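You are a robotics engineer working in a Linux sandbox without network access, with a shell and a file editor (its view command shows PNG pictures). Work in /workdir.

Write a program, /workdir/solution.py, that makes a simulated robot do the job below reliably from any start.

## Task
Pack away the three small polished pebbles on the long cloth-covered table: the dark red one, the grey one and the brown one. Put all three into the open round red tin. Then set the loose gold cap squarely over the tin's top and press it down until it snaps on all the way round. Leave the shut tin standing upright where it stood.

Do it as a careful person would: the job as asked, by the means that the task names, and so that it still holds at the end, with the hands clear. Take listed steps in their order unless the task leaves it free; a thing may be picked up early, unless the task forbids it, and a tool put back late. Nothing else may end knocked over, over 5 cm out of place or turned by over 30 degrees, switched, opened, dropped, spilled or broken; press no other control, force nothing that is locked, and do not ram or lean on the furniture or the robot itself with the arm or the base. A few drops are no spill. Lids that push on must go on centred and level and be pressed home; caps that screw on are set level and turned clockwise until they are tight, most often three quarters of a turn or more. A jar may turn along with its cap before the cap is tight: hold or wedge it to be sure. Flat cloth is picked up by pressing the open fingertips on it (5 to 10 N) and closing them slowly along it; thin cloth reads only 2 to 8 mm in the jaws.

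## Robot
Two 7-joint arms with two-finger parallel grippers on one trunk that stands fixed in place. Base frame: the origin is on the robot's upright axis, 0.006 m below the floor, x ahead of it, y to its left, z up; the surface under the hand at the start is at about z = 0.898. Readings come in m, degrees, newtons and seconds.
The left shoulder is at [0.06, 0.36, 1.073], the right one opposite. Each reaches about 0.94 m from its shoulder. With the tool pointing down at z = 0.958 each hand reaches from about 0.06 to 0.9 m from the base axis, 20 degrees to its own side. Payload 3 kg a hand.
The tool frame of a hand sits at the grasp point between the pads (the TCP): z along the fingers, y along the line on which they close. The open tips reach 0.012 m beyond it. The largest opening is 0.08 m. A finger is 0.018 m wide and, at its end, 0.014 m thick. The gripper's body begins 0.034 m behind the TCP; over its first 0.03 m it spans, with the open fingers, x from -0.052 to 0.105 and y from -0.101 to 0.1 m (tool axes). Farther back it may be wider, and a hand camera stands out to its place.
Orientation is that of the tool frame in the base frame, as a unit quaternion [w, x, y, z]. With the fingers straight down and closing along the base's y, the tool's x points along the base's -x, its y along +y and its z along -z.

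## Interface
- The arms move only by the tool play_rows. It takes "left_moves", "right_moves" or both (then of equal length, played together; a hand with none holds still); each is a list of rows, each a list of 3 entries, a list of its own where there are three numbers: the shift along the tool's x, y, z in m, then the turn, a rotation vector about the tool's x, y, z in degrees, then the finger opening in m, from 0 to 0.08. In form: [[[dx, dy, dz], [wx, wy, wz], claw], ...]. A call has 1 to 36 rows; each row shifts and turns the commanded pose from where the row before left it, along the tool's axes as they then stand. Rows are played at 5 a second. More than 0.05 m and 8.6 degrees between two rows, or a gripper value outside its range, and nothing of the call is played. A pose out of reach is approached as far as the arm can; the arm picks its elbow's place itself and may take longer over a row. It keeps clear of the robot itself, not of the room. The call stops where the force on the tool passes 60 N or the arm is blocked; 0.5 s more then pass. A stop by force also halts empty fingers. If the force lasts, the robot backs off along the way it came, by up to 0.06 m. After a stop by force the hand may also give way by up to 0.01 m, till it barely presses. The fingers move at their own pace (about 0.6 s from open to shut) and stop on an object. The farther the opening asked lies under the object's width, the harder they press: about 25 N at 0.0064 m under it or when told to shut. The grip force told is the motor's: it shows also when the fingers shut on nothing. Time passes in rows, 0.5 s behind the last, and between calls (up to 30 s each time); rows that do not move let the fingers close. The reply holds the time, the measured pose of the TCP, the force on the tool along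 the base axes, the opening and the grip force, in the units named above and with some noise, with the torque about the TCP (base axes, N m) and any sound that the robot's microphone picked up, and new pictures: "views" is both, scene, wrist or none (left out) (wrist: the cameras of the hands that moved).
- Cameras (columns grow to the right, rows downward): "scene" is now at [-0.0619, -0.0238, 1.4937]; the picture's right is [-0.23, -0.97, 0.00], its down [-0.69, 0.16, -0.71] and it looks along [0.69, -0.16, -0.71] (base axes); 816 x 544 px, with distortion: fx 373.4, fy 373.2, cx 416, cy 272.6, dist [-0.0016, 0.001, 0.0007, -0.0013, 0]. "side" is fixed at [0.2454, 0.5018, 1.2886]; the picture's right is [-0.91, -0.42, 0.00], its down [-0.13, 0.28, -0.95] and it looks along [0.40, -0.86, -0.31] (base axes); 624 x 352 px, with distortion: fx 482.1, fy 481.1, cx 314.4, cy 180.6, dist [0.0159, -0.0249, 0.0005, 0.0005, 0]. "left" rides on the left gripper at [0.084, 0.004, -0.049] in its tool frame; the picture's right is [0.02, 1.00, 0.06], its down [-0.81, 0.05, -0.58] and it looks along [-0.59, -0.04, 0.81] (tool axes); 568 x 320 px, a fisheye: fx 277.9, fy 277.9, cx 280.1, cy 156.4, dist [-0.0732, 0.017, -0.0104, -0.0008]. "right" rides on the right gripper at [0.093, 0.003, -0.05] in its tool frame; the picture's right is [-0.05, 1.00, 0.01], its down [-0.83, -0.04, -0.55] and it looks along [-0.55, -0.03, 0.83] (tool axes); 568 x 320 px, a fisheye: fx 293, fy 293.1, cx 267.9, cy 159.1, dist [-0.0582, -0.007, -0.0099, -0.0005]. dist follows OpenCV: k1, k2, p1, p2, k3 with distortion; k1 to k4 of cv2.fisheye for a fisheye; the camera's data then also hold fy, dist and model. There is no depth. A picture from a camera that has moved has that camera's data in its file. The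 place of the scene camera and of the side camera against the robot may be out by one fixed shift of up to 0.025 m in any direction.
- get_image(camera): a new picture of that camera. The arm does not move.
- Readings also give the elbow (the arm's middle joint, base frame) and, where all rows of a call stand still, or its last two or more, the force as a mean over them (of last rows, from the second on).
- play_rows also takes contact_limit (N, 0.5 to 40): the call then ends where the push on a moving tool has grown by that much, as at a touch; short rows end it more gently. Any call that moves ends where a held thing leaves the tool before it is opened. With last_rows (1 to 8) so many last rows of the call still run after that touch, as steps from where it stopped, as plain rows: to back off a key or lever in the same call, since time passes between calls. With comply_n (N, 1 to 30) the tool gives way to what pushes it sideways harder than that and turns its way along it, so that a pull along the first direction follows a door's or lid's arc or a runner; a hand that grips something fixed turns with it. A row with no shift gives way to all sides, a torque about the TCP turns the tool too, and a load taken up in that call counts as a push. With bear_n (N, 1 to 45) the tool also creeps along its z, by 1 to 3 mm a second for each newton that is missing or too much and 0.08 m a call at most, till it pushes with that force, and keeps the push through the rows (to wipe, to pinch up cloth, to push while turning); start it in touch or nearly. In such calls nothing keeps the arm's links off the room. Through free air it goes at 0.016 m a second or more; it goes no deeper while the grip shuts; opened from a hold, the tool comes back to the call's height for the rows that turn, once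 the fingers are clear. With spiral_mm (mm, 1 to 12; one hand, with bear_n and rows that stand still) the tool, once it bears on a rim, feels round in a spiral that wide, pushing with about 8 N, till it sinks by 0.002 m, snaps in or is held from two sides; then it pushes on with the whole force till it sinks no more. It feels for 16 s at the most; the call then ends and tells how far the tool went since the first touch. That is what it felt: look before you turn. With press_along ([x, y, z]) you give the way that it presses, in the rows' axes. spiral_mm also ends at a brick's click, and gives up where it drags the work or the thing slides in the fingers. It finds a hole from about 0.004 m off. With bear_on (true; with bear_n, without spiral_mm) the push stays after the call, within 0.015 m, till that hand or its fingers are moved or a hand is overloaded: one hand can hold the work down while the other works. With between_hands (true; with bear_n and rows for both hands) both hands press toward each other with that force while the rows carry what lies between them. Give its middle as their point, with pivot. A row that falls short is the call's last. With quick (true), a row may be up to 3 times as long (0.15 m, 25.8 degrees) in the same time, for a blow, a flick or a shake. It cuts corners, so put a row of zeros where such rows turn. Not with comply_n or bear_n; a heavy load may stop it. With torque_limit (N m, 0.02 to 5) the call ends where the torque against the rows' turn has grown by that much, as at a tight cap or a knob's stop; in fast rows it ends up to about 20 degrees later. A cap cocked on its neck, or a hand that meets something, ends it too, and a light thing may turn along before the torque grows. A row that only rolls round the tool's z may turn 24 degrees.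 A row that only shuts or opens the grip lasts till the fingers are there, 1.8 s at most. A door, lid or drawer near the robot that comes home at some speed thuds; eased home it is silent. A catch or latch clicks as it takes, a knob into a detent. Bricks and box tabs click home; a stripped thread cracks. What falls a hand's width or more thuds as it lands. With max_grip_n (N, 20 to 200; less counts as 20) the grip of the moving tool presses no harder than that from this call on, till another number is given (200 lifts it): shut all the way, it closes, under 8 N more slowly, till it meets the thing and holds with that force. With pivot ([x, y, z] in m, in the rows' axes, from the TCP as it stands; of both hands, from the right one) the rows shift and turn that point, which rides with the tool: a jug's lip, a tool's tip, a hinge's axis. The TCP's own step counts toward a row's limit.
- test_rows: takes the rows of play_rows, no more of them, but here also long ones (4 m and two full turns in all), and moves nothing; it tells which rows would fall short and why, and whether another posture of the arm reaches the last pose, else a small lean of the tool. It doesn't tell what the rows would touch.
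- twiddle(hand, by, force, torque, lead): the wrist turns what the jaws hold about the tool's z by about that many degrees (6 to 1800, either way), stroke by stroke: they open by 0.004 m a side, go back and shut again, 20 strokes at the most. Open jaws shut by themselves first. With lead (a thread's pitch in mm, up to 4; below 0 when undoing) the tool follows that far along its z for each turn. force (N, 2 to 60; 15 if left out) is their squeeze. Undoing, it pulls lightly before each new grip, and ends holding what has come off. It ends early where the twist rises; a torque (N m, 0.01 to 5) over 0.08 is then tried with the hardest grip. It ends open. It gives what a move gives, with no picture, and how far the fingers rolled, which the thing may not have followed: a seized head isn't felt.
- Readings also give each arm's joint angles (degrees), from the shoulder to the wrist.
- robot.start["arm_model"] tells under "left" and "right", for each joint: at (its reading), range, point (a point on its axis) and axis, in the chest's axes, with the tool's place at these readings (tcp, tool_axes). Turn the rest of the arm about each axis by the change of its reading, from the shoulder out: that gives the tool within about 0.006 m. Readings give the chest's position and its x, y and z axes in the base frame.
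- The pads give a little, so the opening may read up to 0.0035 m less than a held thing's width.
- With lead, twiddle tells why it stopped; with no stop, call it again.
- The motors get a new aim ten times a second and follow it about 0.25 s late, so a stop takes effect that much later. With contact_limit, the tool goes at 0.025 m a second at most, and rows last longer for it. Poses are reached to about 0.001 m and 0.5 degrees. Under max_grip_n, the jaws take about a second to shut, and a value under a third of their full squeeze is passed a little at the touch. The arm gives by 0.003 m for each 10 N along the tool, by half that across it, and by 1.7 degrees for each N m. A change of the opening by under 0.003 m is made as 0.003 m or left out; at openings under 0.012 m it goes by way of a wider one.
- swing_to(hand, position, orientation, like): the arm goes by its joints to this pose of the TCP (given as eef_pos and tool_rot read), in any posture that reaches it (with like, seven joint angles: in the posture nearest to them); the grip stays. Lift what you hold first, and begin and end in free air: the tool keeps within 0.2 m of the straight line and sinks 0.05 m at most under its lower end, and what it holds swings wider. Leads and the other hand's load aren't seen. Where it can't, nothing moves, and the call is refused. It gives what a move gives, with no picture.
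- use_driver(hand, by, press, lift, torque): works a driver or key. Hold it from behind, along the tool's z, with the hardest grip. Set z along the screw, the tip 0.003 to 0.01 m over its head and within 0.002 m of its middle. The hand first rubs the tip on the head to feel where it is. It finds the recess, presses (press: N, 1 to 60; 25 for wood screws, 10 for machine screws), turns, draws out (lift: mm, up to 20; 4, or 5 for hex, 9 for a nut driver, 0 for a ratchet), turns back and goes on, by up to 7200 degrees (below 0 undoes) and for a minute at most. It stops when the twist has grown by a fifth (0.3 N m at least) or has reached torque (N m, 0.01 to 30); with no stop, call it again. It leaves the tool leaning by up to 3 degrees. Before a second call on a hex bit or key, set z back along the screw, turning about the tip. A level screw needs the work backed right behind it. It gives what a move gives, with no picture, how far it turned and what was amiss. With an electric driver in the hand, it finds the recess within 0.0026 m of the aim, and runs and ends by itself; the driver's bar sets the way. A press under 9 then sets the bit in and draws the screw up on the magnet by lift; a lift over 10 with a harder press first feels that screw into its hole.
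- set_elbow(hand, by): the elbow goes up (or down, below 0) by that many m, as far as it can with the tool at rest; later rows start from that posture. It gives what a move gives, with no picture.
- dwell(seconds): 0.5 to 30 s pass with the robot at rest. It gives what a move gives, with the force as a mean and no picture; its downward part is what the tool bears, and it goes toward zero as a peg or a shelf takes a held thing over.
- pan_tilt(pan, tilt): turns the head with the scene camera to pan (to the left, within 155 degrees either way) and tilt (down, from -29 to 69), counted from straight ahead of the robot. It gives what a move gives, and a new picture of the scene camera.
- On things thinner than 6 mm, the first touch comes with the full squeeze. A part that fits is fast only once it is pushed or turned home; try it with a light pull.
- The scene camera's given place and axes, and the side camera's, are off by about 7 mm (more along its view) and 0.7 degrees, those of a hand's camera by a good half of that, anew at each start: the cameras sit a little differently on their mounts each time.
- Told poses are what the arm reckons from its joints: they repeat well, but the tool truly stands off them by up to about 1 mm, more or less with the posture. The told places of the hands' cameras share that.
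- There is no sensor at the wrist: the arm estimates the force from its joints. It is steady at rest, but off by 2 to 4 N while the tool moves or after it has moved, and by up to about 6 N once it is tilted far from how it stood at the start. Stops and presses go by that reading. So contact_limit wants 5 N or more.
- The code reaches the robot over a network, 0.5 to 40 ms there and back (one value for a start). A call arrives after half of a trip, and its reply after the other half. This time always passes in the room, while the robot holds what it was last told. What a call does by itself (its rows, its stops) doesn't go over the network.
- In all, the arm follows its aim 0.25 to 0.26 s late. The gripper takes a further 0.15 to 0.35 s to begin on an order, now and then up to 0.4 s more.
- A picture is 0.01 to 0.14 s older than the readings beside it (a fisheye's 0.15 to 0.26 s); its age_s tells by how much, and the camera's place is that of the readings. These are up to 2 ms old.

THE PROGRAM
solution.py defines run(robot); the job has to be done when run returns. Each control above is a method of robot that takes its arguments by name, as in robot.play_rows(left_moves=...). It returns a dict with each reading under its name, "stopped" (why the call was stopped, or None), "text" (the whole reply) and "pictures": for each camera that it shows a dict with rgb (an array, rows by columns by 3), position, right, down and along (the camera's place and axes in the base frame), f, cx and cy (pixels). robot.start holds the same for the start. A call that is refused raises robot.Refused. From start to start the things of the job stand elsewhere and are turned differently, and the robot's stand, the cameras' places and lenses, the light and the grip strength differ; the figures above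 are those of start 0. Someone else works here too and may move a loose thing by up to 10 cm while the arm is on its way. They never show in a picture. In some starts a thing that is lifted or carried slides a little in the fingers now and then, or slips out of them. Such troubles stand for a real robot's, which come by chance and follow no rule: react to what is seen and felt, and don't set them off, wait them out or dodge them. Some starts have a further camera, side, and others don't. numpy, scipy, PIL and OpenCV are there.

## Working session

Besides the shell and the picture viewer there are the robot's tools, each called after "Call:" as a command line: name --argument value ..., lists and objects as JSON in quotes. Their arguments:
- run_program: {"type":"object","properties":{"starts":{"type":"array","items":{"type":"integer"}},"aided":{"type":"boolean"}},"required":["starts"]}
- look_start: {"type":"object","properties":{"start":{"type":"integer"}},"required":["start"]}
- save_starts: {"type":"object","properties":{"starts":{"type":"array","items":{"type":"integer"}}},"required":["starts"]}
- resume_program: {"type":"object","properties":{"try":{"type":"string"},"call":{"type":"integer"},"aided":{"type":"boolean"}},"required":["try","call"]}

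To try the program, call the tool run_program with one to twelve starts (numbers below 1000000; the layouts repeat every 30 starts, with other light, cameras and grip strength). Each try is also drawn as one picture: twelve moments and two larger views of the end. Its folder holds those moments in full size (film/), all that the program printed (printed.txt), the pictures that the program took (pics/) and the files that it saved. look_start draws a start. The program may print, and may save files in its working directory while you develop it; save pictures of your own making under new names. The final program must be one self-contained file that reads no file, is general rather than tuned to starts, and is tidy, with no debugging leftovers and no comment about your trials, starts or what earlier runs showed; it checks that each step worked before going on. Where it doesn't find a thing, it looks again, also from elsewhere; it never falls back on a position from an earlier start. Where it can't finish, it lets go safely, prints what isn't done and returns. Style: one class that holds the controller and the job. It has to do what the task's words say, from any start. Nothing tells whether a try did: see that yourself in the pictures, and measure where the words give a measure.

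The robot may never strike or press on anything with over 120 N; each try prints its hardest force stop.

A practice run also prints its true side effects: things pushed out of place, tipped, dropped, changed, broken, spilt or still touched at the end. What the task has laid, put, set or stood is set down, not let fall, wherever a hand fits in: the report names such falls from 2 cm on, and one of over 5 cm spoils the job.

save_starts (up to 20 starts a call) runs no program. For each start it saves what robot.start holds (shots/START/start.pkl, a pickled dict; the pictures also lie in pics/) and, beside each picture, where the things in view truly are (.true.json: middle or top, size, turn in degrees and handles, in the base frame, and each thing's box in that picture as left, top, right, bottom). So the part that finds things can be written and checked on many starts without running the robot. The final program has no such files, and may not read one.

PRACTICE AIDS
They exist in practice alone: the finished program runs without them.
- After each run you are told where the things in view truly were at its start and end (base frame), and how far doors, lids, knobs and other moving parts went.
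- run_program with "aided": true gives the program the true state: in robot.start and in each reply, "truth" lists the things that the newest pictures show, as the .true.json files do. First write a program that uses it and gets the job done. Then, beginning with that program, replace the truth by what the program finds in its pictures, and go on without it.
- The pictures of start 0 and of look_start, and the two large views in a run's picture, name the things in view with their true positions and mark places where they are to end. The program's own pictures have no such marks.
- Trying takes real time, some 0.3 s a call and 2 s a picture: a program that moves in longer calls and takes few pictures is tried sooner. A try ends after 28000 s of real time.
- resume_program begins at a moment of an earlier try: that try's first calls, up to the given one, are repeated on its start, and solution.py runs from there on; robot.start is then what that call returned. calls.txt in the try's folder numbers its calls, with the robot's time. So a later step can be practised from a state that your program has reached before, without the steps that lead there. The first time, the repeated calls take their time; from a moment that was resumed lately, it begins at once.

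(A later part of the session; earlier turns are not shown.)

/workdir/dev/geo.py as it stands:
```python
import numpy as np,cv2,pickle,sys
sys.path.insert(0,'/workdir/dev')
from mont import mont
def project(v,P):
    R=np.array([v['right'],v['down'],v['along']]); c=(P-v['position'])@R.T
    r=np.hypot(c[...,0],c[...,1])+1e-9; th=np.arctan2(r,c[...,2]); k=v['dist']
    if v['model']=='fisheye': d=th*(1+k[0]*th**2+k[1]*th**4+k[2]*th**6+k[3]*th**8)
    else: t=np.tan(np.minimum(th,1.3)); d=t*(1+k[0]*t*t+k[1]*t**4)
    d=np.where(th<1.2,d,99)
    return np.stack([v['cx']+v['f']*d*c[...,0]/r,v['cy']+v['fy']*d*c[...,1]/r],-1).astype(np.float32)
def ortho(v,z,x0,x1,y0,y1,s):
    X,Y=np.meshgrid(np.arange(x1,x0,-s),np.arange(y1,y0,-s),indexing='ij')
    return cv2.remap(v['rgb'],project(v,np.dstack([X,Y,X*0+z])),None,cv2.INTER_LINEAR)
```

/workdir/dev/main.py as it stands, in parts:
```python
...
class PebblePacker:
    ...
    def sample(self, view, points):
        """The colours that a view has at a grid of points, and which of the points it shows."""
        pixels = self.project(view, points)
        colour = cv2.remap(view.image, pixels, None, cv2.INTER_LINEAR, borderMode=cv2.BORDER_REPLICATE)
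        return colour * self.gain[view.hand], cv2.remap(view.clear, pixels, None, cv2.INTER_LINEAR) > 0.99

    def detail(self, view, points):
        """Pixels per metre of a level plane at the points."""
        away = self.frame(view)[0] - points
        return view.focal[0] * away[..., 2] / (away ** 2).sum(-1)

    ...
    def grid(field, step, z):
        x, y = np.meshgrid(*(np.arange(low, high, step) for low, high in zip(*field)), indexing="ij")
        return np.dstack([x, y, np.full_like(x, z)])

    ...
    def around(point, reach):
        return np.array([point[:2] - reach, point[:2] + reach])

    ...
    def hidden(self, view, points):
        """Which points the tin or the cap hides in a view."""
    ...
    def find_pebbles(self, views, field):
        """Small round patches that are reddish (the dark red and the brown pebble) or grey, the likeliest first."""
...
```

```bash
cd /workdir && sed -n 420,790p dev/main.py
```

```text
        points = self.grid(self.FIELD, step, self.table)
        maps, details, numbers, rays = [], [], [], []
        for view in views:
            texture, usable = self.texture(view, points, step)
            maps.append(np.clip(128 + 250 * texture, 0, 255).astype(np.uint8))
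            usable = cv2.erode(usable.astype(np.uint8), np.ones((19, 19), np.uint8), borderValue=0)
            details.append(usable * self.detail(view, points))
        frames, sharpest = [self.frame(v) for v in views], np.argmax(details, 0)
        for i, first in enumerate(maps):
            mask = (details[i] > 0) & (sharpest == i) & (cv2.cornerMinEigenVal(first, 11) > 0.001)
            corners = cv2.goodFeaturesToTrack(first, 120, 0.02, 7, mask=mask.astype(np.uint8), blockSize=11)
            corners = np.zeros((0, 2), np.float32) if corners is None else corners[:, 0]
            for j, second in enumerate(maps):
                starts = corners[details[j][tuple(corners.astype(int).T[::-1])] > 0.4 / step]
                if j == i or len(starts) == 0:
                    continue
                ends, found, _ = cv2.calcOpticalFlowPyrLK(
                    first, second, starts, None, winSize=(17, 17), maxLevel=2 * (step > 0.002))
                for pair in np.stack([starts, ends], 1)[found[:, 0] > 0]:
                    patches = [cv2.getRectSubPix(m, (17, 17), at.tolist()) for m, at in zip((first, second), pair)]
                    if cv2.matchTemplate(*patches, cv2.TM_CCOEFF_NORMED).item() > 0.8:
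                        spots = [np.append(self.FIELD[0] + step * at[::-1], self.table) for at in pair]
                        numbers.append((i, j))
                        rays.append([(spot - frames[k][0]) @ frames[k][1] for k, spot in zip((i, j), spots)])
        if len(numbers) < 20:
            raise RuntimeError("the cloth's pattern was not found")
        return np.array(numbers), np.array(rays)

    def calibrate(self, views, steps):
        """Fits the cameras' mounts, the table's height and a small error of the arm in each view."""
        hands = list(self.SIDES)
        owner = [hands.index(v.hand) for v in views]
        places, told = np.array([v.place for v in views]), np.array([v.axes for v in views])
        mount_spread, arm_spread = np.repeat((0.004, 0.007), 3), np.repeat((0.0004, 0.001), 3)
        table_spread = 0.0001 if self.table_felt else 0.02

        def misfit(values, numbers, rays, step):
            error = (values[1:13].reshape(2, 6) * mount_spread)[owner] + values[13:].reshape(-1, 6) * arm_spread
            eyes = (places + np.einsum("nij,nj->ni", told, error[:, :3]))[numbers]
            rays = np.einsum("nkij,nkj->nki", (told @ Rotation.from_rotvec(error[:, 3:]).as_matrix())[numbers], rays)
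            spots = eyes + rays * (self.table + values[0] * table_spread - eyes[..., 2:]) / rays[..., 2:]
            gaps = (spots[:, 0, :2] - spots[:, 1, :2]) / (0.4 * step)
            return np.append(0.6 * gaps / (1 + (gaps ** 2).sum(1, keepdims=True)) ** 0.4, values)

        for step in steps:
            guess = np.concatenate([[0], *(self.mount[h] / mount_spread for h in hands), np.zeros(6 * len(views))])
            values = least_squares(misfit, guess, args=(*self.match(views, step), step), max_nfev=25).x
            self.mount = dict(zip(hands, values[1:13].reshape(2, 6) * mount_spread))
            self.table += values[0] * table_spread

    def map_table(self, views):
        """Finds the table's front edge, the wall, and how high the clutter can be at most."""
        points = self.grid(self.FIELD, 0.004, self.table)
        colours, seen = (np.array(a) for a in zip(*(self.sample(v, points) for v in views)))
        votes = (self.is_green(np.array([self.blur(c, 1) for c in colours])) & self.is_cloth(colours) & seen).sum(0)
        green = (votes >= 2) & (votes > 0.8 * seen.sum(0))
        green = points[self.opened(green.astype(np.uint8), 3) > 0][:, :2]
        edges = []
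        for middle in (180, 0):
            angles = np.radians(middle + np.arange(-25, 25.5, 0.5))
            normals = np.column_stack([np.cos(angles), np.sin(angles)])
            ends = np.percentile(green @ normals.T, 99.8, axis=0)
            best = np.argmin(ends - normals @ green.mean(0))
            edges.append(np.append(normals[best], ends[best] + 0.004))
        self.front, self.wall = edges
        self.relief = np.full(self.grid(self.FIELD, self.CELL, 0).shape[:2], 0.2)
        for height in np.arange(19, -1, -1) * 0.01:
            points = self.grid(self.FIELD, self.CELL, self.table + height)
            votes = sum(self.is_cloth(colour) & seen for colour, seen in (self.sample(v, points) for v in views))
            self.relief[votes >= 2] = height
        self.relief[~self.on_table(points)] = 0
        for thing in self.things():
            self.relief[np.linalg.norm(points[..., :2] - thing.top[:2], axis=-1) < thing.radius + thing.height] = 0

    def on_table(self, points):
        return (points[..., :2] @ self.front[:2] < self.front[2]) & (points[..., :2] @ self.wall[:2] < self.wall[2])

    def feel_table(self):
        spot = self.free_spot()
        hand, pose = self.best_pose([self.hand], spot, self.OPEN)
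        self.travel(pose)
        if self.creep(pose + (0, 0, 0.012, 0, 0)) and not self.creep(pose - (0, 0, 0.012, 0, 0), 0.0015, 6):
            felt = self.measured(hand)[0][2] - self.tip_depth(pose[4])
            if abs(felt - self.table) < 0.008:
                self.table, self.table_felt = felt, True
        self.rise()

    # ---- Finding the tin and the cap

    def spot_round(self, kind, views, field, sizes):
        """The place in the field, and the (radius, height, base) of those given, that look most like such a disc."""
        step, best, best_score = 0.003, None, 0.45
        reach = np.hypot(*np.mgrid[-20:21, -20:21]) * step
        for radius, height, base in sizes:
            points = self.grid(field, step, base + height)
            alike = weights = 0
            for view in views:
                colour, seen = self.sample(view, points)
                weight = seen * (self.detail(view, points) / 500) ** 2
                alike, weights = alike + weight * self.likeness(kind, colour), weights + weight
            inside, outside = (
                cv2.filter2D(alike, -1, mask / mask.sum()) / (cv2.filter2D(weights, -1, mask / mask.sum()) + 0.05)
                for mask in (reach < radius, (reach > radius + 0.002) & (reach < radius + 0.016)))
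            score = inside - outside
            if self.wall is not None:
                score *= self.on_table(points)
            if score.max() > best_score:
                best_score = score.max()
                best = SimpleNamespace(kind=kind, top=points.reshape(-1, 3)[score.argmax()].copy(), radius=radius,
                                       height=height, up=self.UP, lost=False)
        return best

    def edge_rays(self, thing, view, band):
        """Rays to the thing's outline within a band of where it should be: eye, ray, on its foot or not, slant."""
        eye = self.frame(view)[0]
        angles = np.linspace(0, 2 * np.pi, 360, endpoint=False)[:, None]
        first = np.cross(thing.up, (0, 1, 0)) / np.hypot(thing.up[0], thing.up[2])
        out = np.cos(angles) * first + np.sin(angles) * np.cross(thing.up, first)
        ring = thing.top + thing.radius * out
        foot = (((eye - ring) * out).sum(1) > 0)[2::5].repeat(5) & (thing.kind == "cap")
        ring -= np.outer(foot, thing.height * thing.up)
        slant = np.maximum(np.cos(np.arctan2(((eye - ring) * out).sum(1), (eye - ring) @ thing.up)), 0.25)
        shifts = np.arange(-band - 0.001, band + 0.0011, 0.0002)
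        points = ring[:, None] + (out / slant[:, None])[:, None] * shifts[:, None]
        colour = self.sample(view, points)[0].reshape(72, 5, -1, 3).mean(1)
        colour = cv2.GaussianBlur(colour, (9, 1), 1.5)
        alike = self.likeness(thing.kind, colour)
        if thing.kind == "tin":
            edge = -np.gradient(colour[..., 0] - colour[..., 1], axis=1)
        elif band > 0.0015:
            edge = -np.gradient(cv2.GaussianBlur(alike, (15, 1), 3), axis=1)
        else:
            edge = np.linalg.norm(np.gradient(colour, axis=1), axis=2)
        rows, peak = np.arange(72), edge[:, 5:-5].argmax(1) + 5
        near = np.maximum(edge - 0.7 * edge[rows, peak, None], 0) * (np.abs(np.arange(len(shifts)) - peak[:, None]) < 4)
        spots = (points[2::5] * (near + 1e-12)[..., None]).sum(1) / (near + 1e-12).sum(1)[:, None]
        pixels = self.project(view, spots)
        good = ((edge[rows, peak] > 0.025) & (alike[rows, peak - 5] > 0.4) & (peak > 5) & (peak < len(shifts) - 6)
                & (pixels > 3).all(1) & (pixels < np.array(view.clear.shape[::-1]) - 4).all(1))
        return np.column_stack([np.tile(eye, (72, 1)), spots - eye, foot[2::5], slant[2::5]])[good]

    def fit_round(self, guess, views, z=0.01, size=0.003, tilt=0.0, bands=(0.005, 0.0025, 0.0012, 0.0012)):
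        """Fits the tin's rim or the cap's outline to the views; None if they do not show it near the guess.

        z, size and tilt tell how far the guess may be off in these.
        """
        is_cap = guess.kind == "cap"
        spread = np.array([0.02, 0.02, z, size, size * is_cap / 3, tilt, tilt])
        fillet = 0.025 * guess.radius * is_cap

        def shaped(values):
            change = values * spread
            up = guess.up + (*change[5:], 0)
            radius = guess.radius + change[3]
            return SimpleNamespace(kind=guess.kind, top=guess.top + change[:3], radius=radius, lost=False,
                                   height=guess.height * radius / guess.radius + change[4], up=up / np.linalg.norm(up))

        def gaps(thing, edges):
            eyes, rays, foot, slant = edges[:, :3], edges[:, 3:6], edges[:, 6], edges[:, 7]
            rounded = fillet * (1 - foot)
            offsets = eyes - thing.top + np.outer(foot * thing.height + rounded, thing.up)
            hits = offsets - rays * ((offsets @ thing.up) / (rays @ thing.up))[:, None]
            metres = (np.linalg.norm(hits, axis=1) - thing.radius + rounded) * slant - rounded
            return metres * views[0].focal[0] / np.linalg.norm(rays, axis=1)

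        def misfit(values, edges, scale):
            pixels = gaps(shaped(values), edges) / scale
            return np.append(pixels / (1 + pixels ** 2) ** 0.4, values)

        values, thing = np.zeros(7), guess
        for band in bands:
            edges = np.vstack([self.edge_rays(thing, view, band) for view in views])
            if len(edges) < 15:
                return None
            values = least_squares(misfit, values, args=(edges, band / 0.0015), x_scale="jac").x
            thing = shaped(values)
        fitting = np.abs(gaps(thing, edges)) < 1.2
        thing.quality = (int(fitting.sum()), len(fitting), float(np.median(np.abs(gaps(thing, edges))).round(2)))
        return thing if fitting.sum() >= 22 and fitting.mean() > 0.55 else None

    def find_tin(self, views, field):
        if self.tin:
            sizes = [(self.tin.radius, self.tin.height, self.table)]
        else:
            sizes = [(r, self.TIN_HEIGHT_PER_RADIUS * r, self.table) for r in np.arange(0.023, 0.04, 0.0015)]
        guess = self.spot_round("tin", views, field, sizes)
        tin = guess and self.fit_round(guess, views, *((0.001, 0.0003) if self.tin else (0.01, 0.003)))
        if tin:
            tin.height = tin.top[2] - self.table
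        return tin

    def find_cap(self, views, field):
        """Looks for the cap on the table and on the tin."""
        radius = self.cap.radius if self.cap else 1.07 * self.tin.radius
        height = self.cap.height if self.cap else self.CAP_HEIGHT_PER_RADIUS * radius
        for area, base in ((self.around(self.tin.top, 0.06), self.tin.top[2] - height / 2), (field, self.table)):
            guess = self.spot_round("cap", views, area, [(radius, height, base)])
            cap = guess and self.fit_round(guess, views, 0.005, 0.0003 if self.cap else 0.003, 0.1)
            if cap and abs(cap.top[2] - guess.top[2]) < 0.02:
                return cap
        return None

    # ---- Finding the pebbles

    @staticmethod
    def opened(image, radius):
        disc = cv2.getStructuringElement(cv2.MORPH_ELLIPSE, (2 * radius + 1, 2 * radius + 1))
        return cv2.morphologyEx(image, cv2.MORPH_OPEN, disc)

    def hidden(self, view, points):
        """Which points the tin or the cap hides in a view."""
        eye = self.frame(view)[0]
        rays = eye - points
        mask = np.zeros(points.shape[:2], bool)
        for thing in self.things():
            if thing.kind in ("tin", "cap"):
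                away = thing.top - points
                share = (away[..., :2] * rays[..., :2]).sum(-1) / ((rays[..., :2] ** 2).sum(-1) + 1e-9)
                share = np.clip(share, (self.table - points[..., 2]) / rays[..., 2], away[..., 2] / rays[..., 2])
                mask |= np.linalg.norm((away - share[..., None] * rays)[..., :2], axis=-1) < thing.radius + 0.004
        return mask

    def fuse(self, views, points):
        """Redness, paleness and being cloth at the points, as most of the views that show them agree."""
        layers, weights = [], []
        for view in views:
            colour, seen = self.sample(view, points)
            colour = self.blur(colour, 0.8)
            layers.append([colour[..., 0] - colour[..., 1], colour.min(2), self.is_cloth(colour)])
            weights.append((seen & ~self.hidden(view, points)) * self.detail(view, points) ** 2)
        fused = []
        for layer in np.array(layers, np.float32).swapaxes(0, 1):
            order = np.argsort(layer, 0)
            summed = np.cumsum(np.take_along_axis(np.array(weights), order, 0), 0)
            pick = np.take_along_axis(order, (summed < 0.4 * summed[-1]).sum(0, keepdims=True), 0)
            fused.append(np.take_along_axis(layer, pick, 0)[0] * (summed[-1] > 0))
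        return fused

    def find_pebbles(self, views, field):
        """Small round patches that are reddish (the dark red and the brown pebble) or grey, the likeliest first."""
        step = 0.0015
        points = self.grid(field, step, self.table + self.PEBBLE_HEIGHT / 2)
        red, pale, cloth = self.fuse(views, points)
        found = []
        for kind, layer in (("reddish", self.blur(red, 0.8)), ("grey", pale)):
            lift = self.opened(layer - self.opened(layer, 14), 3)
            peaks = self.opened(lift, 4) * self.on_table(points)
            for _ in range(40):
                peak = np.unravel_index(peaks.argmax(), peaks.shape)
                contrast = peaks[peak]
                if contrast < self.least_contrast[kind]:
                    break
                share = 0.45 if kind == "reddish" else 0.65
                labels = cv2.connectedComponents((lift > share * contrast).astype(np.uint8))[1]
                patch = labels == labels[peak]
                away = cv2.distanceTransform((~patch).astype(np.uint8), cv2.DIST_L2, 3) * step
                peaks[away < 0.006] = 0
                spots = points[patch][:, :2]
                narrow, long = 4 * np.sqrt(np.linalg.eigvalsh(np.cov(spots.T)))
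                rim = (away > 0.005) & (away < 0.016)
                plain = np.mean((cloth[rim] > 0) | (np.abs(red[rim]) < 0.06 * pale[rim]))
                tint = np.median(red[patch]) / (np.median(pale[patch]) + 0.1)
                if 0.013 < narrow and 0.018 < long < 0.045 and (tint > 0.12) == (kind == "reddish") and plain > 0.5:
                    shape = np.exp(-(np.log(np.sqrt(narrow * long) / 0.024) / 0.45) ** 2) * min(1, 1.5 * narrow / long)
                    found.append(SimpleNamespace(
                        kind=kind, top=np.append(spots.mean(0), self.table + self.PEBBLE_HEIGHT), radius=long / 2,
                        height=self.PEBBLE_HEIGHT, outline=spots - spots.mean(0), lost=False, contrast=contrast,
                        score=contrast * shape * plain * (0.5 + 0.5 * cloth[rim].mean()), dbg=(narrow, long, tint, plain)))
        return sorted(found, key=lambda pebble: -pebble.score)

    @staticmethod
    def apart(first, second):
        return np.linalg.norm(first.top[:2] - second.top[:2])

    def list_pebbles(self, views):
        """Notes the likeliest pebbles of the kinds still wanted, leaving out spots where the jaws met nothing."""
        found = [p for p in self.find_pebbles(views, self.FIELD)
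                 if sum(np.linalg.norm(p.top[:2] - spot) < 0.01 for spot in self.missed) < 2]
        self.pebbles = [p for kind, count in self.wanted.items() for p in [q for q in found if q.kind == kind][:count]]

    # ---- Looking about

    def survey(self, shift=0.0):
        """Views of the table from several sides, by both hands."""
        views = []
        for hand in sorted(self.SIDES, key=lambda h: h != self.hand):
            self.park()
            self.use(hand)
            self.grip(self.OPEN)
            side = self.SIDES[hand]
            for x, y, z, yaw, pitch in ((0.46, 0.24, 0.3, 0, -12), (0.6, 0.18, 0.25, 0, -15), (0.6, 0.08, 0.22, 70, 0),
                                        (0.56, 0.02, 0.17, 0, -10), (0.62, 0.16, 0.22, -110, 0)):
                self.move(self.within_reach((x - shift, side * y, self.table + z, side * yaw, pitch)), 0.04)
                views.append(self.look())
        return views

    def look_around(self, point):
        """Two views from higher up of the surroundings of a point."""
        views = []
        self.rise()
        pose = self.at_height(self.placed(self.pose(), point), self.table + 0.23)
        pose[4] = min(pose[4], -15)
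        for shift in (0.02, -0.06):
            moved = self.within_reach(pose + (*(shift * self.axes(pose)[:2, 0]), 0, 0, 0))
            moved[:2] -= self.wall[:2] * max(0, moved[:2] @ self.wall[:2] - self.wall[2] + 0.2)
            self.travel(self.within_reach(moved))
            views.append(self.look())
        return views

    def refind(self, thing, views, reach):
        """Brings a thing's place up to date from the views; False if they do not show it within reach of the old."""
        field = self.around(thing.top, reach + 0.06)
        if thing.kind == "tin":
            found = self.find_tin(views, field)
        elif thing.kind == "cap":
            found = self.find_cap(views, field)
        else:
            others = [p for p in self.pebbles if p is not thing and not p.lost]
            alike = [p for p in self.find_pebbles(views, field)
                     if p.kind == thing.kind and self.apart(p, thing) < reach
                     and (self.apart(p, thing) < 0.012 or p.score > 0.7 * thing.score)
                     and all(self.apart(p, other) > 0.015 for other in others)]
            found = min(alike, key=lambda p: self.apart(p, thing) > 0.012, default=None)
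        if found:
            vars(thing).update({k: v for k, v in vars(found).items() if k not in ("score", "contrast")})
        return bool(found)

    def search(self, thing):
        """Looks for a thing that is not where it was."""
        if not self.held:
            self.rise()
            self.grip(self.OPEN)
        if not self.refind(thing, self.look_around(thing.top), 0.2):
            thing.lost = True
            raise RuntimeError(f"the {thing.kind} thing is not to be seen near its last place")

    def get_bearings(self):
        """Finds the table, calibrates the cameras on it and finds the things."""
        height = min(place[2] for place, _ in self.aim.values())
        views = []
        for x, y, pitch in ((0.46, 0.22, -12), (0.38, 0.34, 0)):
            for self.hand, side in sorted(self.SIDES.items(), key=lambda item: item[1] * self.aim[item[0]][0][1]):
                self.move((x, side * y, height, 0, pitch), 0.04)
                views.append(self.look())
        self.hand = None
        self.balance(views)
        self.table = self.sweep_table(views, height - np.arange(0.12, 0.6, 0.008))
        views = self.survey()
        self.balance(views)
        self.calibrate(views, (0.003, 0.0025, 0.0015))
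        self.take_stock(views)
        self.feel_table()
        self.calibrate(views, (0.0025, 0.0015, 0.0012))
        self.tin = self.cap = None
        self.take_stock(views)

    def take_stock(self, views):
        """Finds everything anew in the views of a survey."""
        if self.wall is None:
            self.map_table(views)
        tin = self.find_tin(views, self.FIELD)
        if not tin:
            raise RuntimeError("the open tin was not found")
        self.tin = tin
        self.cap = self.find_cap(views, self.FIELD)
        self.list_pebbles(views)
        self.map_table(views)
```

```bash
cd /workdir && cat dev/t6.py && cat dev/mont.py && ls runs | head -40 && cat dev/collect.py | head -80
```

```text
import sys,glob,time; sys.path.insert(0,'dev')
from geo import *
from main import *
np.set_printoptions(precision=2,suppress=True,linewidth=200)
class Fake:
    def get_image(s,camera): return {'pictures':{camera:s.p}}
def err(t,T,n):
    if not t: return 'NONE'
    return '%s r%.2f h%.1f %s'%((t.top-[*T[n]['centre'][:2],T[n]['foot_top_z'][1]])*1e3,t.radius*1e3,t.height*1e3,t.quality)
for f in sorted(glob.glob('runs/006*/data.pkl')):
    D=pickle.load(open(f,'rb')); T=D['T']; z0=T['lid']['foot_top_z'][0]
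    R=Fake(); R.start=dict(D['views'][0]['now'],arm_model=D['model']); s=PebblePacker(R)
    V=[]
    for v in D['views']:
        if v['cam'] in s.SIDES and v['tag'] not in('start','P'):
            s.hand=v['cam']; s.now=v['now']; R.p=v; w=s.look(); w.tag=v['tag']; V.append(w)
    S=V[:10]; t=time.time()
    s.balance(S); s.table=z0; s.table_felt=True; s.calibrate(S,(0.003,0.0025,0.0015,0.0012)); t1=time.time()
    s.take_stock(S); t2=time.time()
    print(f,'t %.1f %.1f'%(t1-t,t2-t1),'front',s.front,'wall',s.wall, 'D',T['tea tin']['size'][0],T['lid']['size'])
    print('  tin',err(s.tin,T,'tea tin'),' cap',err(s.cap,T,'lid'))
    names=[n for n in T if 'pebble' in n]
    def pe(p):
        n=min(names,key=lambda n:np.linalg.norm(p.top[:2]-T[n]['centre'][:2])); d=p.top[:2]-T[n]['centre'][:2]
        return '%s %s s%.2f c%.2f %s'%(p.kind[:3],(n[:4]+' %.1f'%(np.linalg.norm(d)*1e3)) if np.linalg.norm(d)<0.015 else 'FALSE%s'%p.top[:2],p.score,p.contrast,np.array(p.dbg)*[1e3,1e3,1,1])
    F=s.find_pebbles(S,s.FIELD)
    for k,c in(('reddish',3),('grey',2)): print('  ',' | '.join(pe(p) for p in [p for p in F if p.kind==k][:c]))
    for v in V[10:]:
        if v.tag.startswith('tea'): print('     tin',err(s.find_tin([v],s.around(s.tin.top,0.2)),T,'tea tin'))
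        elif v.tag.startswith('lid'): print('     cap',err(s.find_cap([v],s.around(s.cap.top,0.2)),T,'lid'))
    s.robot=None; pickle.dump((s,V,T),open(f.replace('data','cal'),'wb'))
import sys,cv2,numpy as np
def mont(ims,cols,out,labels=None):
    H=max(i.shape[0] for i in ims);W=max(i.shape[1] for i in ims)
    rows=(len(ims)+cols-1)//cols
    M=np.zeros((rows*H,cols*W,3),np.uint8)
    for k,i in enumerate(ims):
        if i.ndim==2: i=np.dstack([i]*3)
        y,x=k//cols*H,k%cols*W
        M[y:y+i.shape[0],x:x+i.shape[1]]=i
        if labels: cv2.putText(M,str(labels[k]),(x+2,y+12),0,0.42,(0,255,255),1)
    cv2.imwrite(out,M)
if __name__=='__main__':
    cols=int(sys.argv[1]); fs=sys.argv[2:]
    mont([cv2.imread(f) for f in fs],cols,'/tmp/m.png',[f.split('/')[-1][:-4] for f in fs])
002_start0
003_start1
003_start3
004_start18
005_start18
006_start12
006_start13
006_start14
006_start2
006_start4
006_start7
007_start12
import numpy as np, pickle
from scipy.spatial.transform import Rotation as Rot
def axes(yaw,pitch):
    return Rot.from_euler('ZY',[yaw,-pitch],degrees=True).as_matrix()@np.diag([-1.,1,-1])
class C:
    def __init__(s,robot):
        s.robot=robot; s.now=robot.start; s.T={}; s.views=[]; s.aim={}
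        for h in('left','right'):
            q=s.now[h+'_tool_rot']; R=Rot.from_quat(q,scalar_first=True).as_matrix()
            s.aim[h]=np.array([*s.now[h+'_eef_pos'],np.degrees(np.arctan2(-R[0,1],R[1,1])),0])
        s.note(robot.start,'start')
    def note(s,r,tag):
        for t in r.get('truth') or []:
            if t['name']!='lid' or (t['size'][0]>0.05 and t['centre'][1]<0.3): s.T[t['name']]=t
        for c,p in r.get('pictures',{}).items():
            s.views.append(dict(p,cam=c,tag=tag,T=dict(s.T),now={k:v for k,v in s.now.items() if k not in('pictures','text','truth')}))
    def go(s,h,*t):
        t=np.array(t,float); a=s.aim[h]; d=t-a
        n=int(max(np.linalg.norm(d[:3])/0.045,np.linalg.norm(d[3:])/8))+1
        rows=[]
        for i in range(n):
            p,q=a+d*i/n,a+d*(i+1)/n; R=axes(*p[3:])
            rows.append([(R.T@(q-p)[:3]).tolist(),Rot.from_matrix(R.T@axes(*q[3:])).as_rotvec(degrees=True).tolist(),0.08])
        rows+=[[[0,0,0],[0,0,0],0.08]]*2
        for i in range(0,len(rows),36):
            s.now=s.robot.play_rows(**{h+'_moves':rows[i:i+36]})
        s.aim[h]=t
        e=np.array(s.now[h+'_eef_pos'])-t[:3]
        if np.linalg.norm(e)>0.003 or s.now['stopped']:
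            print('SHORT',h,t,e,s.now['text'].split('\n')[-1]); s.aim[h][:3]=s.now[h+'_eef_pos']
            R=Rot.from_quat(s.now[h+'_tool_rot'],scalar_first=True).as_matrix()
            y,p,_=Rot.from_matrix(R@np.diag([-1.,1,-1])).as_euler('ZYX',degrees=True); s.aim[h][3:]=y,-p
    def pic(s,c,tag): s.note(s.robot.get_image(camera=c),tag)
def run(robot):
    c=C(robot); T=c.T
    try:
        z0,top=T['tea tin']['foot_top_z']
        zs=min(c.aim['left'][2],c.aim['right'][2])
        S={'left':1,'right':-1}
        for h,s in S.items(): c.go(h,0.38,s*0.34,zs,0,0); c.pic(h,'P')
        c.note(robot.pan_tilt(pan=0,tilt=40),'scene')
        for h,s in S.items():
            c.go(h,0.46,s*0.22,zs,0,-12); c.pic(h,'A')
            c.go(h,0.60,s*0.18,z0+0.25,0,-12); c.pic(h,'B')
            c.go(h,0.60,s*0.08,z0+0.22,s*70,0); c.pic(h,'C')
            c.go(h,0.56,s*0.02,z0+0.15,0,0); c.pic(h,'E')
            c.go(h,0.62,s*0.16,z0+0.22,-s*110,0); c.pic(h,'D')
            c.go(h,0.38,s*0.34,z0+0.3,0,0)
        c.pic('scene','scene')
        for h,s in S.items():
            sh=np.array([0.06,s*0.36])
            for n in('garnet pebble','quartz pebble','jasper pebble','lid','tea tin'):
                if n not in T: print('no',n); continue
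                p=np.array(T[n]['centre'])
                if (p[1]>0)!=(s>0): continue
                d=p[:2]-sh; r=np.linalg.norm(d); az=np.degrees(np.arctan2(d[1],d[0]))
                if r>0.72: yaw,pitch=az-s*180,(-20 if r<0.8 else -35)
                else: yaw,pitch=az,0
                a=c.aim[h]; mid=sh+d/r*0.5
                if abs(yaw-a[3])>60: c.go(h,*mid,z0+0.18,a[3],0); c.go(h,*mid,z0+0.18,yaw,pitch)
                c.go(h,p[0],p[1],z0+0.14,yaw,pitch); c.pic(h,n+' hi')
                if r<0.72:
                    c.go(h,p[0],p[1],z0+0.14,yaw-s*90,pitch); c.pic(h,n+' hi2')
                if 'pebble' in n and np.linalg.norm(p[:2]-T['tea tin']['centre'][:2])>0.17 and r<0.72:
                    a=c.aim[h].copy()
                    c.go(h,p[0],p[1],z0+0.06,*a[3:]); c.pic(h,n+' lo'); c.go(h,*a)
            a=c.aim[h]; c.go(h,0.5,s*0.2,z0+0.2,a[3],0); c.go(h,0.38,s*0.34,z0+0.3,0,0)
        c.pic('scene','scene')
    finally:
        pickle.dump(dict(views=c.views,T=T,T0=robot.start['truth'],model=robot.start['arm_model']),open('data.pkl','wb'))
```

View /workdir/start0/pics/000_scene.png

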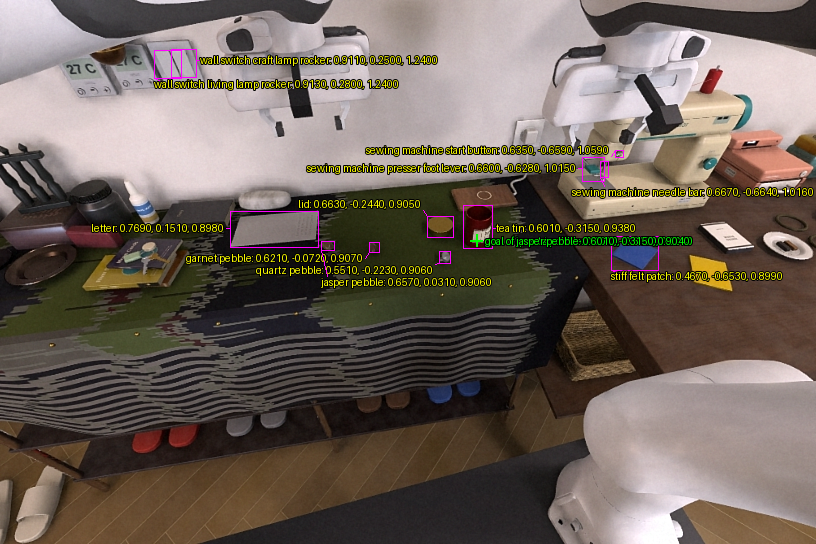

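```bash
cd /workdir && cat dev/base.py | head -120; ls runs/007_start12 runs/007_start12/pics; cat runs/007_start12/printed.txt | head -60; cat solution.py | tail -60
```

```text
import numpy as np, pickle, cv2
from scipy.spatial.transform import Rotation as Rot
def down(yaw):
    return Rot.from_euler('z',yaw,degrees=True).as_matrix()@np.diag([-1.,1,-1])
class Base:
    def __init__(s,robot):
        s.robot=robot; s.now=robot.start; s.claw={'left':0.08,'right':0.08}; s.log=[]; s.T={}
        s.note('start',robot.start)
    def note(s,name,r):
        tr=r.get('truth')
        if tr:
            for t in tr:
                if t['name']!='lid' or (t['size'][0]>0.05 and t['centre'][1]<0.45): s.T[t['name']]=t
        s.log.append((name,r))
    def call(s,name,quiet=False,**k):
        r=getattr(s.robot,name)(**k); s.note(name,r)
        if 'left_eef_pos' in r: s.now=r
        return r
    def pose(s,h):
        q=s.now[h+'_tool_rot']
        return np.array(s.now[h+'_eef_pos']),Rot.from_quat([q[1],q[2],q[3],q[0]]).as_matrix()
    def show(s,h,tag=''):
        r=s.now
        print(tag,'t',r['t'],r[h+'_eef_pos'],'F',r[h+'_contact_force'],'M',r[h+'_moment'],'w',r[h+'_grip_width'],r[h+'_grasp_force'],'stop',(r['stopped'] or '')[:70],{k:v for k,v in r.items() if not k.startswith(('left','right','chest','head','stopped')) and k not in('t','text','pictures','truth','stopped')})
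    def go(s,h,p,R=None,claw=None,step=0.04,tag='',**k):
        p0,R0=s.pose(h); p=np.array(p,float)
        if R is None: R=R0
        if claw is not None: s.claw[h]=claw
        w=Rot.from_matrix(R0.T@R).as_rotvec()
        n=int(max(1,np.ceil(np.linalg.norm(p-p0)/step),np.ceil(np.degrees(np.linalg.norm(w))/8)))
        rows=[];Rc=R0
        for i in range(n):
            rows.append([(Rc.T@(p-p0)/n).tolist(),np.degrees(w/n).tolist(),s.claw[h]])
            Rc=Rc@Rot.from_rotvec(w/n).as_matrix()
        for i in range(0,n,36):
            r=s.call('play_rows',**{h+'_moves':rows[i:i+36]},**k)
            if r['stopped']: break
        s.show(h,tag+' go %s'%np.round(p,4))
        return r
    def grip(s,h,w,n=1,**k):
        s.claw[h]=w
        r=s.call('play_rows',**{h+'_moves':[[[0,0,0],[0,0,0],w]]*n},**k); s.show(h,'grip %g'%w); return r
    def pic(s,c):
        r=s.call('get_image',camera=c); return r
    def save(s):
        pickle.dump(s.log,open('log.pkl','wb'))
runs/007_start12:
calls.txt
data.pkl
film
film.png
pics
printed.txt
solution.py

runs/007_start12/pics:
000_left.json
000_left.png
000_right.json
000_right.png
000_scene.json
000_scene.png
000_side.json
000_side.png
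005_left.json
005_left.png
007_left.json
007_left.png
009_left.json
009_left.png
011_left.json
011_left.png
015_left.json
015_left.png
017_left.json
017_left.png
019_left.json
019_left.png
022_left.json
022_left.png
025_left.json
025_left.png
027_left.json
027_left.png
030_left.json
030_left.png
032_left.json
032_left.png
036_left.json
036_left.png
038_left.json
038_left.png
040_left.json
040_left.png
042_left.json
042_left.png
import numpy as np, pickle
from scipy.spatial.transform import Rotation as Rot
def axes(yaw,pitch):
    return Rot.from_euler('ZY',[yaw,-pitch],degrees=True).as_matrix()@np.diag([-1.,1,-1])
class C:
    def __init__(s,robot):
        s.robot=robot; s.now=robot.start; s.T={}; s.views=[]; s.aim={}
        for h in('left','right'):
            q=s.now[h+'_tool_rot']; R=Rot.from_quat(q,scalar_first=True).as_matrix()
            s.aim[h]=np.array([*s.now[h+'_eef_pos'],np.degrees(np.arctan2(-R[0,1],R[1,1])),0])
        s.note(robot.start,'start')
    def note(s,r,tag):
        for t in r.get('truth') or []:
            if t['name']!='lid' or (t['size'][0]>0.05 and t['centre'][1]<0.3): s.T[t['name']]=t
        for c,p in r.get('pictures',{}).items():
            s.views.append(dict(p,cam=c,tag=tag,T=dict(s.T),now={k:v for k,v in s.now.items() if k not in('pictures','text','truth')}))
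    def go(s,h,*t):
        t=np.array(t,float); a=s.aim[h]; d=t-a
        n=int(max(np.linalg.norm(d[:3])/0.045,np.linalg.norm(d[3:])/8))+1
        rows=[]
        for i in range(n):
            p,q=a+d*i/n,a+d*(i+1)/n; R=axes(*p[3:])
            rows.append([(R.T@(q-p)[:3]).tolist(),Rot.from_matrix(R.T@axes(*q[3:])).as_rotvec(degrees=True).tolist(),0.08])
        rows+=[[[0,0,0],[0,0,0],0.08]]*2
        for i in range(0,len(rows),36):
            s.now=s.robot.play_rows(**{h+'_moves':rows[i:i+36]})
        s.aim[h]=t
        e=np.array(s.now[h+'_eef_pos'])-t[:3]
        if np.linalg.norm(e)>0.003 or s.now['stopped']:
            print('SHORT',h,t,e,s.now['text'].split('\n')[-1]); s.aim[h][:3]=s.now[h+'_eef_pos']
            R=Rot.from_quat(s.now[h+'_tool_rot'],scalar_first=True).as_matrix()
            y,p,_=Rot.from_matrix(R@np.diag([-1.,1,-1])).as_euler('ZYX',degrees=True); s.aim[h][3:]=y,-p
    def pic(s,c,tag): s.note(s.robot.get_image(camera=c),tag)

def run(robot):
    c=C(robot); T=c.T
    try:
        z0,top=T['tea tin']['foot_top_z']; h='left'
        c.go('right',0.38,-0.34,z0+0.3,0,0)
        home=(0.60,0.2,z0+0.15,-20,0)
        for k,away in enumerate([(0.6,0.2,z0+0.15,40,0),(0.6,0.2,z0+0.15,-80,0),(0.5,0.3,z0+0.25,-20,0),(0.65,0.1,z0+0.15,-20,-15)]):
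            c.go(h,*away); c.go(h,*home); c.pic(h,'%d a'%k)
            for t in (0.5,0.5,2):
                c.now=robot.dwell(seconds=t); c.pic(h,'%d %g'%(k,t))
    finally:
        pickle.dump(dict(views=c.views,T=T,T0=robot.start['truth'],model=robot.start['arm_model']),open('data.pkl','wb'))
```

```bash
cd /workdir && cat > dev/t7.py <<'EOF'
import sys,glob,time,pickle; sys.path.insert(0,'dev')
from main import *
np.set_printoptions(precision=2,suppress=True,linewidth=200)
def middle_height(self, pebble, views):
    step=0.002
    reach=np.hypot(*np.mgrid[-9:10,-9:10])*step
    r=0.012
    disc=(reach<r)/(reach<r).sum()-((reach>r)&(reach<r+0.006))/((reach>r)&(reach<r+0.006)).sum()
    heights=np.arange(-0.006,0.032,0.002); scores=[]
    for h in heights:
        points=self.grid(self.around(pebble.top,0.028),step,self.table+h)
        tot=0;ws=0
        for view in views:
            colour,seen=self.sample(view,points)
            layer=np.minimum(colour.min(2),3.0) if pebble.kind=='grey' else colour[...,0]-colour[...,1]
            w=(seen&~self.hidden(view,points))*self.detail(view,points)
            tot=tot+w*layer; ws=ws+w
        scores.append(cv2.matchTemplate((tot/(ws+1e-6)).astype(np.float32),disc.astype(np.float32),cv2.TM_CCORR).max())
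    return heights[np.argmax(scores)],max(scores),scores[8]/scores[3]
for f in sorted(glob.glob('runs/006*/cal.pkl')):
    s,V,T=pickle.load(open(f,'rb')); S=V[:10]
    s.least_contrast={"reddish": 0.12, "grey": 0.6}
    names=[n for n in T if 'pebble' in n]
    F=s.find_pebbles(S,s.FIELD); print(f)
    for k,c in(('reddish',5),('grey',6)):
        out=[]
        for p in [p for p in F if p.kind==k][:c]:
            n=min(names,key=lambda n:np.linalg.norm(p.top[:2]-T[n]['centre'][:2])); d=np.linalg.norm(p.top[:2]-T[n]['centre'][:2])
            h,sc,ra=middle_height(s,p,S)
            out.append('%s s%.2f h%.0f m%.2f x%.2f'%(n[:4] if d<0.015 else 'F%s'%p.top[:2],p.score,h*1e3,sc,ra))
        print('  ',' | '.join(out))
EOF
python3 dev/t7.py
```

```text
runs/006_start12/cal.pkl
   garn s0.38 h14 m0.28 x1.25 | jasp s0.34 h20 m0.24 x1.33 | F[0.56 0.47] s0.10 h6 m0.19 x0.97
   quar s1.71 h6 m1.20 x1.00 | F[0.77 0.61] s1.37 h24 m0.58 x1.25 | F[0.61 0.1 ] s0.88 h0 m0.51 x0.78 | F[0.7  0.13] s0.76 h0 m0.59 x0.88 | F[0.56 0.44] s0.68 h2 m0.53 x0.86 | F[ 0.69 -0.38] s0.53 h-2 m0.45 x0.83
runs/006_start13/cal.pkl
   jasp s0.47 h12 m0.34 x1.30 | garn s0.46 h10 m0.28 x1.22 | F[0.62 0.53] s0.12 h2 m0.15 x0.82
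   quar s1.55 h12 m1.11 x1.74 | F[0.68 0.04] s1.01 h0 m0.69 x0.70 | F[0.59 0.03] s0.86 h0 m0.56 x0.76 | F[ 0.68 -0.47] s0.73 h0 m0.47 x0.74 | F[0.9  0.28] s0.55 h0 m0.66 x0.63 | F[0.56 0.37] s0.49 h0 m0.52 x0.68
runs/006_start14/cal.pkl
   garn s0.49 h12 m0.36 x1.21 | jasp s0.37 h14 m0.27 x1.16 | F[0.89 0.6 ] s0.09 h14 m0.09 x3.88
   quar s1.90 h16 m1.39 x1.55 | F[0.7  0.51] s1.19 h26 m0.66 x0.87 | F[0.86 0.31] s1.04 h8 m0.50 x1.07 | F[0.53 0.06] s1.01 h2 m0.58 x0.85 | F[0.62 0.08] s0.86 h0 m0.74 x0.74 | F[0.89 0.31] s0.80 h-4 m0.41 x0.85
runs/006_start2/cal.pkl
   jasp s0.47 h14 m0.31 x1.41 | garn s0.28 h8 m0.26 x1.21 | F[0.79 0.61] s0.18 h10 m0.15 x3.89 | F[0.87 0.61] s0.14 h14 m0.10 x3.26 | F[0.74 0.61] s0.12 h20 m0.13 x1.77
   quar s1.93 h10 m1.47 x1.45 | F[0.72 0.55] s0.99 h20 m0.67 x1.60 | F[0.82 0.37] s0.97 h4 m0.42 x1.04 | F[0.65 0.08] s0.92 h0 m0.66 x0.69 | F[0.73 0.41] s0.84 h-2 m0.38 x0.75 | F[0.7  0.58] s0.83 h30 m0.50 x1.09
runs/006_start4/cal.pkl
   garn s0.48 h10 m0.37 x1.20 | jasp s0.46 h14 m0.30 x1.31 | F[0.48 0.61] s0.07 h10 m0.22 x1.35
   quar s2.16 h18 m1.78 x1.09 | F[0.54 0.17] s0.70 h0 m0.70 x0.68 | F[0.62 0.2 ] s0.56 h-2 m0.64 x0.68 | F[ 0.7  -0.25] s0.55 h-2 m0.56 x0.71 | F[0.67 0.5 ] s0.54 h6 m0.32 x0.87 | F[0.46 0.46] s0.25 h-2 m0.64 x0.78
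runs/006_start7/cal.pkl
   jasp s0.39 h14 m0.30 x1.20 | garn s0.38 h14 m0.30 x1.48 | F[0.52 0.48] s0.11 h2 m0.18 x0.92 | F[0.71 0.56] s0.09 h26 m0.27 x2.09
   quar s1.29 h14 m0.97 x1.49 | F[0.76 0.58] s0.89 h22 m0.70 x1.51 | F[0.6  0.15] s0.86 h0 m0.63 x0.68 | F[0.68 0.18] s0.81 h0 m0.66 x0.72 | F[0.8  0.21] s0.52 h2 m0.26 x0.58 | F[0.73 0.41] s0.45 h0 m0.90 x0.68
```

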